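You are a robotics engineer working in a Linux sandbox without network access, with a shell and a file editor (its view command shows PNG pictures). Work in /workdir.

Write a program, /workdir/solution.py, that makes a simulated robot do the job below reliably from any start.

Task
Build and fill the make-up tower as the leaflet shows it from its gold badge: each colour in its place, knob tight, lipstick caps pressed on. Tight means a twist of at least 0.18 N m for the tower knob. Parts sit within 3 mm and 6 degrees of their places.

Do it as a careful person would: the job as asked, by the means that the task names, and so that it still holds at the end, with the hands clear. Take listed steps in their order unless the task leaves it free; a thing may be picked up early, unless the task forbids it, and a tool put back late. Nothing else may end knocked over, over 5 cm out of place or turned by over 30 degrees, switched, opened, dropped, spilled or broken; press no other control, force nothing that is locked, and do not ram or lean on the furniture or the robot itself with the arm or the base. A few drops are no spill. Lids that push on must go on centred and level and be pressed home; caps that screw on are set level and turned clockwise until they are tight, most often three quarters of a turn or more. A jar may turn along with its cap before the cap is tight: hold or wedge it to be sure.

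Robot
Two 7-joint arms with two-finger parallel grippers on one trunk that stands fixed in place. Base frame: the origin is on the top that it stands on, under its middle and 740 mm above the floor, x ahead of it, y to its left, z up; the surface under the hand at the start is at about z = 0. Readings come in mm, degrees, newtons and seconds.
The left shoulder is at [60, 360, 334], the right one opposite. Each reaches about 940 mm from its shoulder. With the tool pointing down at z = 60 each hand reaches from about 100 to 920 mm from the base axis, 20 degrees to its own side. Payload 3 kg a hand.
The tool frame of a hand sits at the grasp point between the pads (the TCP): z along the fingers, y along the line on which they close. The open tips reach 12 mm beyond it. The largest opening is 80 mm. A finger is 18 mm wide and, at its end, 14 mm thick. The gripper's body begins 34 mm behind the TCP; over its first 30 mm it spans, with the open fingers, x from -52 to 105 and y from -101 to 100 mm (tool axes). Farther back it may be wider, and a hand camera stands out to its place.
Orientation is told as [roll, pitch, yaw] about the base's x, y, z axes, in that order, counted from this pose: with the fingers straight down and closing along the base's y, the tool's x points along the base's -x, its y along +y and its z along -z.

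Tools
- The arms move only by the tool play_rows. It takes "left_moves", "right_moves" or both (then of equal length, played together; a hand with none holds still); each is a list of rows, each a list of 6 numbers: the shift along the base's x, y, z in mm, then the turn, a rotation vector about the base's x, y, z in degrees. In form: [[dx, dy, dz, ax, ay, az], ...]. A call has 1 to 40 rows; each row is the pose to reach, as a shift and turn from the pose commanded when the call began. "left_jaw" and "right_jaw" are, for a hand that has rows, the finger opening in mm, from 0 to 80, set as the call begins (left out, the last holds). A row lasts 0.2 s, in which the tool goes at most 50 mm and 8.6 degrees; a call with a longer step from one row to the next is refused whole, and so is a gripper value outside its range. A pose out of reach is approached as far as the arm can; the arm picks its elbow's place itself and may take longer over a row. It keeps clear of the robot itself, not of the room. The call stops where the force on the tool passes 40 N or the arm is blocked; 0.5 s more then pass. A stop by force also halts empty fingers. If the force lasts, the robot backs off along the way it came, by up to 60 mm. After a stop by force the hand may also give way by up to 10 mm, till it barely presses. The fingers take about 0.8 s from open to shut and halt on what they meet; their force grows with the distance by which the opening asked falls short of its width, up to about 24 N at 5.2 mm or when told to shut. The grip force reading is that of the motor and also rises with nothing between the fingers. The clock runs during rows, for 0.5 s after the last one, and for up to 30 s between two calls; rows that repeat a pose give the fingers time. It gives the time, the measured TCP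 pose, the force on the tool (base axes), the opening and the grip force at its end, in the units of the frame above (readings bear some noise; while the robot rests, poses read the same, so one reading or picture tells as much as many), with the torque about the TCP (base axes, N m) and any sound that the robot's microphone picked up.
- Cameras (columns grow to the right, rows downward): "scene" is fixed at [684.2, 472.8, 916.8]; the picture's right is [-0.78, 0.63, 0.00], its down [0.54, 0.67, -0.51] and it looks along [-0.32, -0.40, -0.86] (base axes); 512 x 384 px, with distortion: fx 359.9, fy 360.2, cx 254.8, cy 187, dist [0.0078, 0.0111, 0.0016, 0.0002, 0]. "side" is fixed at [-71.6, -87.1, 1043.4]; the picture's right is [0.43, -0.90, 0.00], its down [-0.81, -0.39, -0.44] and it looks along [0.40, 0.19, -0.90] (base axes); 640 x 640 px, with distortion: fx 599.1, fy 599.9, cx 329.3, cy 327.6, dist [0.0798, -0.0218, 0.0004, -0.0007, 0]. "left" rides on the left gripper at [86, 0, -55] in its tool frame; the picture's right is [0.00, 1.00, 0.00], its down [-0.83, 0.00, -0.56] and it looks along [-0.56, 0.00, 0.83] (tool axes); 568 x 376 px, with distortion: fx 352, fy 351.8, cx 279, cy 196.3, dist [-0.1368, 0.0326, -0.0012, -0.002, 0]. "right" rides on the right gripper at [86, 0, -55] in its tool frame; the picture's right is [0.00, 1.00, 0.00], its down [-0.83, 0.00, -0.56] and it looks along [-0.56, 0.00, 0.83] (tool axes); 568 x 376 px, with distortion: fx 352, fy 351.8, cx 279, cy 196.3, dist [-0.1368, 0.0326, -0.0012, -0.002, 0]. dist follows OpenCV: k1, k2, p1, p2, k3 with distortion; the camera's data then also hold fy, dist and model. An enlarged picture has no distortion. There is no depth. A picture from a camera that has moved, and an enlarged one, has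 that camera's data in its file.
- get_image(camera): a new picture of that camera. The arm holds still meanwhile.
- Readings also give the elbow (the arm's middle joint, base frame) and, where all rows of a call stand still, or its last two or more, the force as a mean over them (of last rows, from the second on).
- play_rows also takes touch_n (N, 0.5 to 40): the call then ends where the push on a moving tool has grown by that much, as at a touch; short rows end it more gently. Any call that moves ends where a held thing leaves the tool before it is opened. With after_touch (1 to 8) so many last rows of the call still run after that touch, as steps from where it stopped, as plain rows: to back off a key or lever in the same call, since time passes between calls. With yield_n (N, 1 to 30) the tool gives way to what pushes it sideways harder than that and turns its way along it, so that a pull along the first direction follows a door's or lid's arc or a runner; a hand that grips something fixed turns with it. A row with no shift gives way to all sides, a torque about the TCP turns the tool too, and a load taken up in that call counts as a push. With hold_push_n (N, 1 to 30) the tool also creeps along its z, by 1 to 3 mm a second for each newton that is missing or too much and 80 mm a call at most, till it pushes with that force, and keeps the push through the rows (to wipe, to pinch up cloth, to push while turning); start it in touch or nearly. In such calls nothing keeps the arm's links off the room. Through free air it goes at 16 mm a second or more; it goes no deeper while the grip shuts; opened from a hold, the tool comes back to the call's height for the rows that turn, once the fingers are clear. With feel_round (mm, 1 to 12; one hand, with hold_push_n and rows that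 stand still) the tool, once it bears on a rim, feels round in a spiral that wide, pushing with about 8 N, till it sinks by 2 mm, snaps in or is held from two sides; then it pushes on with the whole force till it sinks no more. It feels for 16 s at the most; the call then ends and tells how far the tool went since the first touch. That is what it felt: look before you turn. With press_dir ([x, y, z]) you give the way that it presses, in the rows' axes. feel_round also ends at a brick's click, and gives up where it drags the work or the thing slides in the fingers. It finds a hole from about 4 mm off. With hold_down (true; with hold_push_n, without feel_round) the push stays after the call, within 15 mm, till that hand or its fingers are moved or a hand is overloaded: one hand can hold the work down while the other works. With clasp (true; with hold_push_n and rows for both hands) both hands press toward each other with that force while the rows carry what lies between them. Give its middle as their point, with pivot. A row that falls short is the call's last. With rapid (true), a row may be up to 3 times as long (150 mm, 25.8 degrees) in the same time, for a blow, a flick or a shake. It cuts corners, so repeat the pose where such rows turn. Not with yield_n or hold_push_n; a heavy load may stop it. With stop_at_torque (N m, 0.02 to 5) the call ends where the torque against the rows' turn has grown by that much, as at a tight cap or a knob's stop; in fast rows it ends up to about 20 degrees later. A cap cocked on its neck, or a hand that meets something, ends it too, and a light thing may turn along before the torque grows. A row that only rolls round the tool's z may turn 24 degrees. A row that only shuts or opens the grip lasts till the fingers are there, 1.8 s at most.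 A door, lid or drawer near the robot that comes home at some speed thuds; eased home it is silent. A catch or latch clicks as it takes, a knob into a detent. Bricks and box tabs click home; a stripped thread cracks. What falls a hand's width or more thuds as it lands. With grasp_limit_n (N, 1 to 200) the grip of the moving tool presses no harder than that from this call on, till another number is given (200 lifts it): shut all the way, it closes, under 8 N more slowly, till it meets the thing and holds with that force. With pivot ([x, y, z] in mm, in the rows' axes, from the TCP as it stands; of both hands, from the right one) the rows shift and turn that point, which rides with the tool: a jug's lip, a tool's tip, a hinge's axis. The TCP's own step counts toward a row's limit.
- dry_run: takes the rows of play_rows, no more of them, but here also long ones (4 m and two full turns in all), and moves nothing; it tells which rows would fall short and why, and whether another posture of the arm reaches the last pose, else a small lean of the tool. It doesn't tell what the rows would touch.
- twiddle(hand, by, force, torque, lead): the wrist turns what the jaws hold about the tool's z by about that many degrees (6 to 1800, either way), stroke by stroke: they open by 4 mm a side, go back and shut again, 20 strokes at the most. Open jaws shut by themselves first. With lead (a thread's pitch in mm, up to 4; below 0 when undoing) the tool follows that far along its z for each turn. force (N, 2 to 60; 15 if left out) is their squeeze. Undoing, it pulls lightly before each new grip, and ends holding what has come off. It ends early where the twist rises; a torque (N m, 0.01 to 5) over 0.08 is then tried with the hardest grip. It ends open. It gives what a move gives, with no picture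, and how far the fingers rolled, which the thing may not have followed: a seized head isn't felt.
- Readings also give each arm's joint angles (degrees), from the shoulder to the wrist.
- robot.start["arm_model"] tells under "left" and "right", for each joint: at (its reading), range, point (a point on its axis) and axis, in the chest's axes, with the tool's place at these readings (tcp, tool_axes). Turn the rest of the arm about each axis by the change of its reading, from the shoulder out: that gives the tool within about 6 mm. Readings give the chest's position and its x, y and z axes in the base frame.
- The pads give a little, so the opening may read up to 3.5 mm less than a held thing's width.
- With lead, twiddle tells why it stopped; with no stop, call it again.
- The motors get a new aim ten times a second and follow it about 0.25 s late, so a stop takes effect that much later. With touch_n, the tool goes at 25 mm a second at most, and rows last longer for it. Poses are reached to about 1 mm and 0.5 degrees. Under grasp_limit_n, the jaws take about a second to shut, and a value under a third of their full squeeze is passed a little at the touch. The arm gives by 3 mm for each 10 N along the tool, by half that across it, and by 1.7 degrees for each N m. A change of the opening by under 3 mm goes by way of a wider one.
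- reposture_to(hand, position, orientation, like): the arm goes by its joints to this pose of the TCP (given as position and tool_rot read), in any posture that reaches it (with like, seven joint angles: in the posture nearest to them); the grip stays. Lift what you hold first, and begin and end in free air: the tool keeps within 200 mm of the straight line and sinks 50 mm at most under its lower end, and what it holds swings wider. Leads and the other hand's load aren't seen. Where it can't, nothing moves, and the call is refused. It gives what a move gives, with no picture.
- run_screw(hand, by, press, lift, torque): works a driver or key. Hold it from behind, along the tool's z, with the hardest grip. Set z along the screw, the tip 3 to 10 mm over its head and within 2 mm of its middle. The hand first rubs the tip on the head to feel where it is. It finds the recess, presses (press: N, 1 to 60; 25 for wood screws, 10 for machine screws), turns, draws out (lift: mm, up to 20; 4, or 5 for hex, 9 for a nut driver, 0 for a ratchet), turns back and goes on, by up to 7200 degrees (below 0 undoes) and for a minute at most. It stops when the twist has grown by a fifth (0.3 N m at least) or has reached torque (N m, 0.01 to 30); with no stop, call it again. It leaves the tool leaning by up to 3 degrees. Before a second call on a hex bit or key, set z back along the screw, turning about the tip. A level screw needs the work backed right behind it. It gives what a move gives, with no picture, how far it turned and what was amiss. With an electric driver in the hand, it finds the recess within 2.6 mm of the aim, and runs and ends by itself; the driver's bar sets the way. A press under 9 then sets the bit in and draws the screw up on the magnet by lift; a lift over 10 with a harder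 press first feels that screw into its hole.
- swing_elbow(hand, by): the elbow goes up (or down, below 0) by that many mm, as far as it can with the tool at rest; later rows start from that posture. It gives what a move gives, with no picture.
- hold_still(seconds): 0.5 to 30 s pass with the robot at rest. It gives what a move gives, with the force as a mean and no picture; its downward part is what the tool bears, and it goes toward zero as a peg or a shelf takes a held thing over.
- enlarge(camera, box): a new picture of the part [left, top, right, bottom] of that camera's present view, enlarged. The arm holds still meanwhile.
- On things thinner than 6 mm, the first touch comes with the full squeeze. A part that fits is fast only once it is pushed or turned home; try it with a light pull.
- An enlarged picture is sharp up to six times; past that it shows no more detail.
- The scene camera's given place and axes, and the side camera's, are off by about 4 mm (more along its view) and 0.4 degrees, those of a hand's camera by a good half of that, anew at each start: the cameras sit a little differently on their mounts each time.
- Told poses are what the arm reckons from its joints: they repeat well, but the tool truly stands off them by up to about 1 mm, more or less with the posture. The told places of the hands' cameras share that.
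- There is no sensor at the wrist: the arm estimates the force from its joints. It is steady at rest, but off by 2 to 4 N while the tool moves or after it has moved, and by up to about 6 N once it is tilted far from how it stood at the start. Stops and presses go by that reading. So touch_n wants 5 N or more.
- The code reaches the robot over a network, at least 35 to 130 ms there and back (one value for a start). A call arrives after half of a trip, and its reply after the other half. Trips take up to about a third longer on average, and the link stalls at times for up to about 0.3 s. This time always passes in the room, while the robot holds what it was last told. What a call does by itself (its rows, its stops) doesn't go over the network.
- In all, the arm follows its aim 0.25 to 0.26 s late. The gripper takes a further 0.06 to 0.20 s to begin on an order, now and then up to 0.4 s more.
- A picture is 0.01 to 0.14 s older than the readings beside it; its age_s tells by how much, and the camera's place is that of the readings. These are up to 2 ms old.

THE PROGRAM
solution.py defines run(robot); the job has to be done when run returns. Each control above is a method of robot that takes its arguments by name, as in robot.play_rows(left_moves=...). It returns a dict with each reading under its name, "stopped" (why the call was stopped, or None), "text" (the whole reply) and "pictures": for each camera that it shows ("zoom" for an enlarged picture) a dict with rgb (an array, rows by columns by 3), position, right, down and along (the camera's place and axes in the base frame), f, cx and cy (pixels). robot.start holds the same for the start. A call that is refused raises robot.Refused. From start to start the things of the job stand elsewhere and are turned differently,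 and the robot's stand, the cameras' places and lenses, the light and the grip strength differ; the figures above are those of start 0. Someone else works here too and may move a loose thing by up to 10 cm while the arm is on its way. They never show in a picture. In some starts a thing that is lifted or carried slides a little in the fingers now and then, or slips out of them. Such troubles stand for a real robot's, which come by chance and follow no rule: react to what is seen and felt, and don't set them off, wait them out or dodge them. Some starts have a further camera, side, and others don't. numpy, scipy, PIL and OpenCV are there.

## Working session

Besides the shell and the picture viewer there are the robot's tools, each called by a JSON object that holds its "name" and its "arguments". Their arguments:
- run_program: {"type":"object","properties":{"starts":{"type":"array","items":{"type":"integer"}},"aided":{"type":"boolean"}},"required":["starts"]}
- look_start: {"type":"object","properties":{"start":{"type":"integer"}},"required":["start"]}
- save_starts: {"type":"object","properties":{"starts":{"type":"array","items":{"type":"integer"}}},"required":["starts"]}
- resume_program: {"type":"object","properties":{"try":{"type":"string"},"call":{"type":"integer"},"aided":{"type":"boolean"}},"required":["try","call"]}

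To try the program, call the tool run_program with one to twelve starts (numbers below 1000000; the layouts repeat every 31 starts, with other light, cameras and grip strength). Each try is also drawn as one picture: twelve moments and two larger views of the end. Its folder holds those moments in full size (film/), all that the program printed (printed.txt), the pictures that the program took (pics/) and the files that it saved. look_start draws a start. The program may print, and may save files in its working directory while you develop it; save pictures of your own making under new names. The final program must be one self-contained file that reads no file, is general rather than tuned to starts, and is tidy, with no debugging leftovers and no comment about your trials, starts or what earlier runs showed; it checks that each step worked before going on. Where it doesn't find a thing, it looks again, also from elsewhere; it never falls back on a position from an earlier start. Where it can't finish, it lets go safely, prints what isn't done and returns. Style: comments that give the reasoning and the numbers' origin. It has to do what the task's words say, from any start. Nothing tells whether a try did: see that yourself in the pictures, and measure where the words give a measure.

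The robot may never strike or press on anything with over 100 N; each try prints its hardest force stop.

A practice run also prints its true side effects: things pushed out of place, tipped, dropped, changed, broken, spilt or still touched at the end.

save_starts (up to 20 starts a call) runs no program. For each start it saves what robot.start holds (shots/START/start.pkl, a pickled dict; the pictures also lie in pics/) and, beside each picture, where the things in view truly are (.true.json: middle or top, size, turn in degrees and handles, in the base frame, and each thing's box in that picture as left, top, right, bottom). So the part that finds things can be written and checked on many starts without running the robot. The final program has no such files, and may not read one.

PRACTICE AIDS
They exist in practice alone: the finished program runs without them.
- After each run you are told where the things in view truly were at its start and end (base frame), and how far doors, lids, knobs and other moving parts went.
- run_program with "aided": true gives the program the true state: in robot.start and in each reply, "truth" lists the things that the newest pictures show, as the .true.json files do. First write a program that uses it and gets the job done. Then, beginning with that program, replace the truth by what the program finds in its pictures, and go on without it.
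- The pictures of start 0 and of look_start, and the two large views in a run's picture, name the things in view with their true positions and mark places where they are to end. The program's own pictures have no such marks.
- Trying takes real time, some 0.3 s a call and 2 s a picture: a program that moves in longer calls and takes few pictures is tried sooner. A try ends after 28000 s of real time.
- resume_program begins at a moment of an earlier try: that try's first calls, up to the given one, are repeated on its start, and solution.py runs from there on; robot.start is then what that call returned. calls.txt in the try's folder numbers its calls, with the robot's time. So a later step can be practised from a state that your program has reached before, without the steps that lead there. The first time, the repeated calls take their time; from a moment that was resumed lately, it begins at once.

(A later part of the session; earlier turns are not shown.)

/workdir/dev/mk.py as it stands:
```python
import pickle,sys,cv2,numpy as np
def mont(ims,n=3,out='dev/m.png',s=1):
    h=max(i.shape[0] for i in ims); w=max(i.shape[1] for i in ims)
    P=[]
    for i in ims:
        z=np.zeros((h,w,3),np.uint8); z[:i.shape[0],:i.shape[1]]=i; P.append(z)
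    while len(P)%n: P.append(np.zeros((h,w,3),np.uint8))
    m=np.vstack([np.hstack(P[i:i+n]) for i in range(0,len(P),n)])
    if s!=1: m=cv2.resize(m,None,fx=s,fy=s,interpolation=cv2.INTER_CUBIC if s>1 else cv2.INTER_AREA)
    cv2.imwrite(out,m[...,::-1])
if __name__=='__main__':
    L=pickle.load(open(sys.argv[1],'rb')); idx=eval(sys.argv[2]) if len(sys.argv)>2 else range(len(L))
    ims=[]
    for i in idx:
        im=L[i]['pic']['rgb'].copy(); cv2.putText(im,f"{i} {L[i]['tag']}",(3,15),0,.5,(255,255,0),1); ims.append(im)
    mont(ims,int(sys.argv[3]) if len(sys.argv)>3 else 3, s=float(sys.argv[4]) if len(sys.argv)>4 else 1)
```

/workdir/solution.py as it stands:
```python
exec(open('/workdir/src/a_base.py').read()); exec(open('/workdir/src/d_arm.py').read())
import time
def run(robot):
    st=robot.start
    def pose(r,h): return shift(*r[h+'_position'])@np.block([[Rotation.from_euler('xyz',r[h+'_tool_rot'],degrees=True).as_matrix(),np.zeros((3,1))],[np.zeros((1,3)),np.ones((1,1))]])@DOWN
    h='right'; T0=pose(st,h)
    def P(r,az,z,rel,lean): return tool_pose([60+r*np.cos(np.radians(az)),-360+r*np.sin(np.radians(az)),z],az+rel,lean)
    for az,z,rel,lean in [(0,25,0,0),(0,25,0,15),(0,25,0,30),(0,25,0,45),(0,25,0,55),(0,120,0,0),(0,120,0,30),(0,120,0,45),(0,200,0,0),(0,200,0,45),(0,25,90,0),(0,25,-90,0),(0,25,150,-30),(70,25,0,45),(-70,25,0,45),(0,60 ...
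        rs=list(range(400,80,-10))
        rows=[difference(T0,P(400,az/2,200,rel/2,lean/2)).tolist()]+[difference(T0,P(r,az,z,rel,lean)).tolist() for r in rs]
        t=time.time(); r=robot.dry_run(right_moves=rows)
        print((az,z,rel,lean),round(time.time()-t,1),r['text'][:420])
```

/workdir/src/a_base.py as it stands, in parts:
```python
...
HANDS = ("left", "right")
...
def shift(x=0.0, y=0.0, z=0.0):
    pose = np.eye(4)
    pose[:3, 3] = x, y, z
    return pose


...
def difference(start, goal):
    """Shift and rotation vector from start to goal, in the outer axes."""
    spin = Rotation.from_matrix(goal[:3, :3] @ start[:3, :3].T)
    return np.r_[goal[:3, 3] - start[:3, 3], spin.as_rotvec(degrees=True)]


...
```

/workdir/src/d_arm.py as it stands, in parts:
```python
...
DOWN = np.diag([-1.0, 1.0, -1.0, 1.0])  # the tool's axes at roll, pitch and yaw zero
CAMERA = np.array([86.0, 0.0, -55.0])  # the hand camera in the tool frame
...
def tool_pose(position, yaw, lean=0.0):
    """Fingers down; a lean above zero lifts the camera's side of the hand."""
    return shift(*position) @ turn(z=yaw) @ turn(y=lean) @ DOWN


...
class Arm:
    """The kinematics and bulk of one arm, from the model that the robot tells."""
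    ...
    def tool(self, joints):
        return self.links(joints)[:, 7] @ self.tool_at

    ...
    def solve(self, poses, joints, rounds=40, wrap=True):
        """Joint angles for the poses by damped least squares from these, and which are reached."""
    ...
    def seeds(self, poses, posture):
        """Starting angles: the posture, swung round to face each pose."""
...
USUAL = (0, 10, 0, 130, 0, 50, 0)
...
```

{"name": "run_program", "arguments": {"starts": [1]}}

```text
start 1: the program ran to its end; ended at 1 s after 18 calls; force stops 0; side effects: none; picture: runs/009_start1/film.png
truly, at the start (base frame, mm): make-up tower base middle [350.0, 0.0, 45.0], turned -90.0 degrees; divider fin middle [158.0, 170.0, 32.0], turned -100.0 degrees; blue night cream pot middle [224.0, -56.0, 17.0], turned -101.0 degrees; red lipstick middle [453.0, -189.0, 32.0], turned -50.0 degrees; divider fin middle [191.0, 164.0, 32.0], turned -100.0 degrees; green clay mask pot middle [374.0, 445.0, 17.0], turned 105.0 degrees; pink lipstick middle [404.0, -330.0, 32.0], turned -176.0 degrees; divider fin middle [225.0, 158.0, 32.0], turned -100.0 degrees; yellow lip butter pot middle [308.0, 312.0, 17.0], turned -83.0 degrees; purple lipstick middle [215.0, -130.0, 32.0], turned 76.0 degrees; divider fin middle [258.0, 152.0, 32.0], turned -100.0 degrees; black eye gel pot middle [477.0, 349.0, 17.0], turned -138.0 degrees; orange lipstick middle [475.0, -279.0, 32.0], turned -17.0 degrees; lipstick tray middle [478.0, 206.0, 11.0], turned -91.0 degrees; gold lipstick cap middle [534.0, 40.0, 19.0], turned -117.0 degrees; gold lipstick cap middle [198.0, -360.0, 19.0], turned 40.0 degrees
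truly, at the end (base frame, mm): make-up tower base middle [350.0, 0.0, 45.0], turned -90.0 degrees; divider fin middle [158.0, 170.0, 32.0], turned -100.0 degrees; blue night cream pot middle [224.0, -56.0, 17.0], turned -101.0 degrees; red lipstick middle [453.0, -189.0, 32.0], turned -50.0 degrees; divider fin middle [191.0, 164.0, 32.0], turned -100.0 degrees; green clay mask pot middle [374.0, 445.0, 17.0], turned 105.0 degrees; pink lipstick middle [404.0, -330.0, 32.0], turned -176.0 degrees; divider fin middle [225.0, 158.0, 32.0], turned -100.0 degrees; yellow lip butter pot middle [308.0, 312.0, 17.0], turned -83.0 degrees; purple lipstick middle [215.0, -130.0, 32.0], turned 76.0 degrees; divider fin middle [258.0, 152.0, 32.0], turned -100.0 degrees; black eye gel pot middle [477.0, 349.0, 17.0], turned -138.0 degrees; orange lipstick middle [475.0, -279.0, 32.0], turned -17.0 degrees; lipstick tray middle [478.0, 206.0, 11.0], turned -91.0 degrees; gold lipstick cap middle [534.0, 40.0, 19.0], turned -117.0 degrees; gold lipstick cap middle [198.0, -360.0, 19.0], turned 40.0 degrees
ow 17, 18, 19, 20, 21, 22, 23, 24, 25, 26, 27, 28, 29, 30, 31, 32, 33 (row 17: the arm would meet the robot's body; short by 8.0 mm and 0.0 degrees; no clear posture reaches the last pose from here)
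(0, 200, 0, 45) 0.8 right hand would fall short: row 31, 32, 33 (row 31: joint 4 at its end (1 is at the shoulder); short by 7.0 mm and 0.0 degrees; no clear posture reaches the last pose from here; it does with the tool turned by [-8.0, 11.0, 8.0] degrees about the base axes)
(0, 25, 90, 0) 1.0 right hand would fall short: row 22, 23, 24, 25, 26, 27, 28, 29, 30, 31, 32, 33 (row 22: joint 4, 6 at its end (1 is at the shoulder); short by 11.0 mm and 0.0 degrees; no clear posture reaches the last pose from here)
(0, 25, -90, 0) 0.9 right hand would fall short: row 22, 23, 24, 25, 26, 27, 28, 29, 30, 31, 32, 33 (row 22: joint 4, 6 at its end (1 is at the shoulder); short by 12.0 mm and 0.0 degrees; no clear posture reaches the last pose from here)
(0, 25, 150, -30) 1.1 right hand would fall short: row 29, 30, 31, 32, 33 (row 29: joint 4, 7 at its end (1 is at the shoulder); short by 10.0 mm and 0.0 degrees; no clear posture reaches the last pose from here)
(70, 25, 0, 45) 1.2 right hand would fall short: row 29, 30, 31, 32, 33 (row 29: the arm would meet the robot's body; short by 7.0 mm and 0.0 degrees; no clear posture reaches the last pose from here)
(-70, 25, 0, 45) 1.2 right hand would fall short: row 30, 31, 32, 33 (row 30: the arm would meet the robot's body; short by 6.0 mm and 0.0 degrees; no clear posture reaches the last pose from here; it does with the tool turned by [15.0, 21.0, 15.0] degrees about the base axes)
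(0, 60, 45, 0) 0.9 right hand would fall short: row 19, 20, 21, 22, 23, 24, 25, 26, 27, 28, 29, 30, 31, 32, 33 (row 19: joint 4 at its end (1 is at the shoulder); short by 10.0 mm and 0.0 degrees; no clear posture reaches the last pose from here)
(110, 25, 0, 0) 2.3 right hand would fall short: row 2, 3, 4, 5, 6, 7, 8, 9, 10, 11, 12, 13, 14, 15, 16, 17, 18, 19, 20, 21, 22, 23, 24, 25, 26, 27, 28, 29, 30, 31, 32, 33 (row 2: the arm would meet the robot's body; short by 207.0 mm and 27.0 degrees; no clear posture reaches the last pose from here)
(110, 25, 0, 20) 2.0 right hand would fall short: row 2, 3, 4, 5, 6, 7, 8, 9, 10, 11, 12, 13, 14, 15, 16, 17, 18, 19, 20, 21, 22, 23, 24, 25, 26, 27, 28, 29, 30, 31, 32, 33 (row 2: the arm would meet the robot's body; short by 207.0 mm and 28.0 degrees; no clear posture reaches the last pose from here)
```

```bash
cd /workdir; python3 - <<'E'
import re
for l in open('runs/009_start1/printed.txt'):
    m=re.search(r'^(\(.*?\)) .*\(row (\d+): (.*)',l)
    print(m.group(1),'first short at r',400-10*(int(m.group(2))-2),m.group(3)[:150]) if m else print(l)
E
```

```text
(0, 25, 0, 0) first short at r 200 joint 4, 6 at its end (1 is at the shoulder); short by 12.0 mm and 0.0 degrees; no clear posture reaches the last pose from here)
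(0, 25, 0, 15) first short at r 180 the arm would meet the robot's body; short by 10.0 mm and 0.0 degrees; no clear posture reaches the last pose from here)
(0, 25, 0, 30) first short at r 160 joint 4 at its end (1 is at the shoulder); short by 9.0 mm and 0.0 degrees; no clear posture reaches the last pose from here)
(0, 25, 0, 45) first short at r 130 the arm would meet the robot's body; short by 6.0 mm and 0.0 degrees; no clear posture reaches the last pose from here)
(0, 25, 0, 55) first short at r 110 the arm would meet the robot's body; short by 7.0 mm and 0.0 degrees; no clear posture reaches the last pose from here)
(0, 120, 0, 0) first short at r 260 the arm would meet the robot's body; short by 4.0 mm and 0.0 degrees; no clear posture reaches the last pose from here)
(0, 120, 0, 30) first short at r 150 the arm would meet the robot's body; short by 10.0 mm and 0.0 degrees; no clear posture reaches the last pose from here)
(0, 120, 0, 45) first short at r 120 joint 4 at its end (1 is at the shoulder); short by 10.0 mm and 0.0 degrees; no clear posture reaches the last pose from here)
(0, 200, 0, 0) first short at r 250 the arm would meet the robot's body; short by 8.0 mm and 0.0 degrees; no clear posture reaches the last pose from here)
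(0, 200, 0, 45) first short at r 110 joint 4 at its end (1 is at the shoulder); short by 7.0 mm and 0.0 degrees; no clear posture reaches the last pose from here; it does with the tool tu
(0, 25, 90, 0) first short at r 200 joint 4, 6 at its end (1 is at the shoulder); short by 11.0 mm and 0.0 degrees; no clear posture reaches the last pose from here)
(0, 25, -90, 0) first short at r 200 joint 4, 6 at its end (1 is at the shoulder); short by 12.0 mm and 0.0 degrees; no clear posture reaches the last pose from here)
(0, 25, 150, -30) first short at r 130 joint 4, 7 at its end (1 is at the shoulder); short by 10.0 mm and 0.0 degrees; no clear posture reaches the last pose from here)
(70, 25, 0, 45) first short at r 130 the arm would meet the robot's body; short by 7.0 mm and 0.0 degrees; no clear posture reaches the last pose from here)
(-70, 25, 0, 45) first short at r 120 the arm would meet the robot's body; short by 6.0 mm and 0.0 degrees; no clear posture reaches the last pose from here; it does with the tool turned b
(0, 60, 45, 0) first short at r 230 joint 4 at its end (1 is at the shoulder); short by 10.0 mm and 0.0 degrees; no clear posture reaches the last pose from here)
(110, 25, 0, 0) first short at r 400 the arm would meet the robot's body; short by 207.0 mm and 27.0 degrees; no clear posture reaches the last pose from here)
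(110, 25, 0, 20) first short at r 400 the arm would meet the robot's body; short by 207.0 mm and 28.0 degrees; no clear posture reaches the last pose from here)
```

```bash
cd /workdir; cat > dev/survey0.py <<'E'
exec(open('/workdir/src/a_base.py').read()); exec(open('/workdir/src/d_arm.py').read())
import time, pickle
def run(robot):
    st=robot.start; S={'r':st}
    def pose(r,h):
        T=shift(*r[h+'_position']); T[:3,:3]=Rotation.from_euler('xyz',r[h+'_tool_rot'],degrees=True).as_matrix(); return T@DOWN
    A={h:Arm(st['arm_model'][h],shift(*st['chest position'])) for h in HANDS}
    aim={h:pose(st,h) for h in HANDS}
    def ik(h,T):
        q,ok=A[h].solve(T[None],A[h].seeds(T[None],USUAL)); assert ok[0],T; return q[0]
    def go(h,T):
        q0,q1=ik(h,aim[h]),ik(h,T)
        P=A[h].tool(np.linspace(q0,q1,200)); P[0]=aim[h]; P[-1]=T
        d=np.array([difference(a,b) for a,b in zip(P,P[1:])]); c=np.r_[0,np.cumsum(np.maximum(np.linalg.norm(d[:,:3],axis=1)/45,np.linalg.norm(d[:,3:],axis=1)/7.5))]
        n=int(c[-1])+1; idx=np.searchsorted(c,np.linspace(0,c[-1],n+1)[1:]-1e-9); W=list(P[idx])
        while W:
            w,W=W[:22],W[22:]; t=time.time()
            r=robot.play_rows(**{h+'_moves':[difference(aim[h],p).tolist() for p in w]}); aim[h]=w[-1]; S['r']=r
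            e=difference(aim[h],pose(r,h))
            if r['stopped'] or np.abs(e).max()>2: print('!!',h,np.round(T[:3,3]),r['stopped'],np.round(e)); aim[h]=pose(r,h)
            S['t']=S.get('t',0)+time.time()-t
    def cam(p,yaw,lean):
        T=tool_pose([0,0,0],yaw,lean); T[:3,3]=np.array(p)-T[:3,:3]@CAMERA; return T
    log=[]; t0=time.time()
    go('right',tool_pose([330,-400,560],0))
    for h,s in (('left',1),('right',-1)):
        for p,yaw,lean in [((440,350,480),0,34),((400,30,480),0,24),((230,110,450),0,38),((250,170,430),-10,62),((240,440 if s>0 else 400,450),0,40)]:
            go(h,cam([p[0],s*p[1],p[2]],s*yaw,lean))
            r=robot.get_image(camera=h)
            log.append(dict(tag=h,hand=h,pic=r['pictures'][h],truth=r.get('truth'),read={k:v for k,v in r.items() if k not in('pictures','text','truth')}))
        go(h,tool_pose([330,s*400,560],0))
    pickle.dump(log,open('log.pkl','wb')); print(round(time.time()-t0),round(S['t']),S['r']['time'])
E
cp dev/survey0.py solution.py
```

```text
(no output)
```

{"name": "run_program", "arguments": {"starts": [7,3], "aided": true}}

```text
start 7: the program ran to its end; ended at 28 s after 23 calls; force stops 0; side effects: none; picture: runs/010_start7/film.png
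truly, at the start (base frame, mm): make-up tower base middle [250.0, -200.0, 45.0], turned -90.0 degrees; divider fin middle [245.0, -17.0, 32.0], turned -68.0 degrees; blue night cream pot middle [24.0, -198.0, 17.0], turned 42.0 degrees; red lipstick middle [161.0, -69.0, 32.0], turned -174.0 degrees; divider fin middle [276.0, -4.0, 32.0], turned -68.0 degrees; green clay mask pot middle [58.0, 131.0, 17.0], turned 103.0 degrees; pink lipstick middle [468.0, -449.0, 32.0], turned 67.0 degrees; divider fin middle [308.0, 8.0, 32.0], turned -68.0 degrees; yellow lip butter pot middle [411.0, 119.0, 17.0], turned -94.0 degrees; purple lipstick middle [244.0, -341.0, 32.0], turned 146.0 degrees; divider fin middle [339.0, 21.0, 32.0], turned -68.0 degrees; black eye gel pot middle [-71.0, -64.0, 17.0], turned 75.0 degrees; orange lipstick middle [345.0, -455.0, 32.0], turned 107.0 degrees; lipstick tray middle [429.0, -148.0, 11.0], turned 6.0 degrees; gold lipstick cap middle [456.0, -331.0, 19.0], turned 92.0 degrees; gold lipstick cap middle [222.0, -417.0, 19.0], turned 105.0 degrees
truly, at the end (base frame, mm): make-up tower base middle [250.0, -200.0, 45.0], turned -90.0 degrees; divider fin middle [245.0, -17.0, 32.0], turned -68.0 degrees; blue night cream pot middle [24.0, -198.0, 17.0], turned 42.0 degrees; red lipstick middle [161.0, -69.0, 32.0], turned -174.0 degrees; divider fin middle [276.0, -4.0, 32.0], turned -68.0 degrees; green clay mask pot middle [58.0, 131.0, 17.0], turned 103.0 degrees; pink lipstick middle [468.0, -449.0, 32.0], turned 67.0 degrees; divider fin middle [308.0, 8.0, 32.0], turned -68.0 degrees; yellow lip butter pot middle [411.0, 119.0, 17.0], turned -94.0 degrees; purple lipstick middle [244.0, -341.0, 32.0], turned 146.0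 degrees; divider fin middle [339.0, 21.0, 32.0], turned -68.0 degrees; black eye gel pot middle [-71.0, -64.0, 17.0], turned 75.0 degrees; orange lipstick middle [345.0, -455.0, 32.0], turned 107.0 degrees; lipstick tray middle [429.0, -148.0, 11.0], turned 6.0 degrees; gold lipstick cap middle [456.0, -331.0, 19.0], turned 92.0 degrees; gold lipstick cap middle [222.0, -417.0, 19.0], turned 105.0 degrees
42 27 27.8

start 3: the program ran to its end; ended at 28 s after 23 calls; force stops 0; side effects: none; picture: runs/010_start3/film.png
truly, at the start (base frame, mm): make-up tower base middle [250.0, 230.0, 45.0], turned 87.0 degrees; divider fin middle [246.0, 384.0, 32.0], turned -81.0 degrees; blue night cream pot middle [500.0, 495.0, 17.0], turned -120.0 degrees; red lipstick middle [458.0, 131.0, 32.0], turned 159.0 degrees; divider fin middle [280.0, 390.0, 32.0], turned -81.0 degrees; green clay mask pot middle [158.0, 469.0, 17.0], turned -13.0 degrees; pink lipstick middle [494.0, 51.0, 32.0], turned -4.0 degrees; divider fin middle [313.0, 395.0, 32.0], turned -81.0 degrees; yellow lip butter pot middle [382.0, 492.0, 17.0], turned 116.0 degrees; purple lipstick middle [413.0, -12.0, 32.0], turned 124.0 degrees; divider fin middle [347.0, 401.0, 32.0], turned -81.0 degrees; black eye gel pot middle [351.0, 669.0, 17.0], turned 60.0 degrees; orange lipstick middle [466.0, -84.0, 32.0], turned -62.0 degrees; lipstick tray middle [572.0, 371.0, 11.0], turned -79.0 degrees; gold lipstick cap middle [139.0, -1.0, 19.0], turned 126.0 degrees; gold lipstick cap middle [522.0, -44.0, 19.0], turned -56.0 degrees
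truly, at the end (base frame, mm): make-up tower base middle [250.0, 230.0, 45.0], turned 87.0 degrees; divider fin middle [246.0, 384.0, 32.0], turned -81.0 degrees; blue night cream pot middle [500.0, 495.0, 17.0], turned -120.0 degrees; red lipstick middle [458.0, 131.0, 32.0], turned 159.0 degrees; divider fin middle [280.0, 390.0, 32.0], turned -81.0 degrees; green clay mask pot middle [158.0, 469.0, 17.0], turned -13.0 degrees; pink lipstick middle [494.0, 51.0, 32.0], turned -4.0 degrees; divider fin middle [313.0, 395.0, 32.0], turned -81.0 degrees; yellow lip butter pot middle [382.0, 492.0, 17.0], turned 116.0 degrees; purple lipstick middle [413.0, -12.0, 32.0], turned 124.0 degrees; divider fin middle [347.0, 401.0, 32.0], turned -81.0 degrees; black eye gel pot middle [351.0, 669.0, 17.0], turned 60.0 degrees; orange lipstick middle [466.0, -84.0, 32.0], turned -62.0 degrees; lipstick tray middle [572.0, 371.0, 11.0], turned -79.0 degrees; gold lipstick cap middle [139.0, -1.0, 19.0], turned 126.0 degrees; gold lipstick cap middle [522.0, -44.0, 19.0], turned -56.0 degrees
42 27 27.9
```

```bash
cd /workdir; ls runs; python3 dev/mk.py runs/010_start7/log.pkl 'range(10)' 3
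```

```text
003_start0
004_start1
005_start1
006_start32
007_start1
008_start1
009_start1
010_start3
010_start7
```

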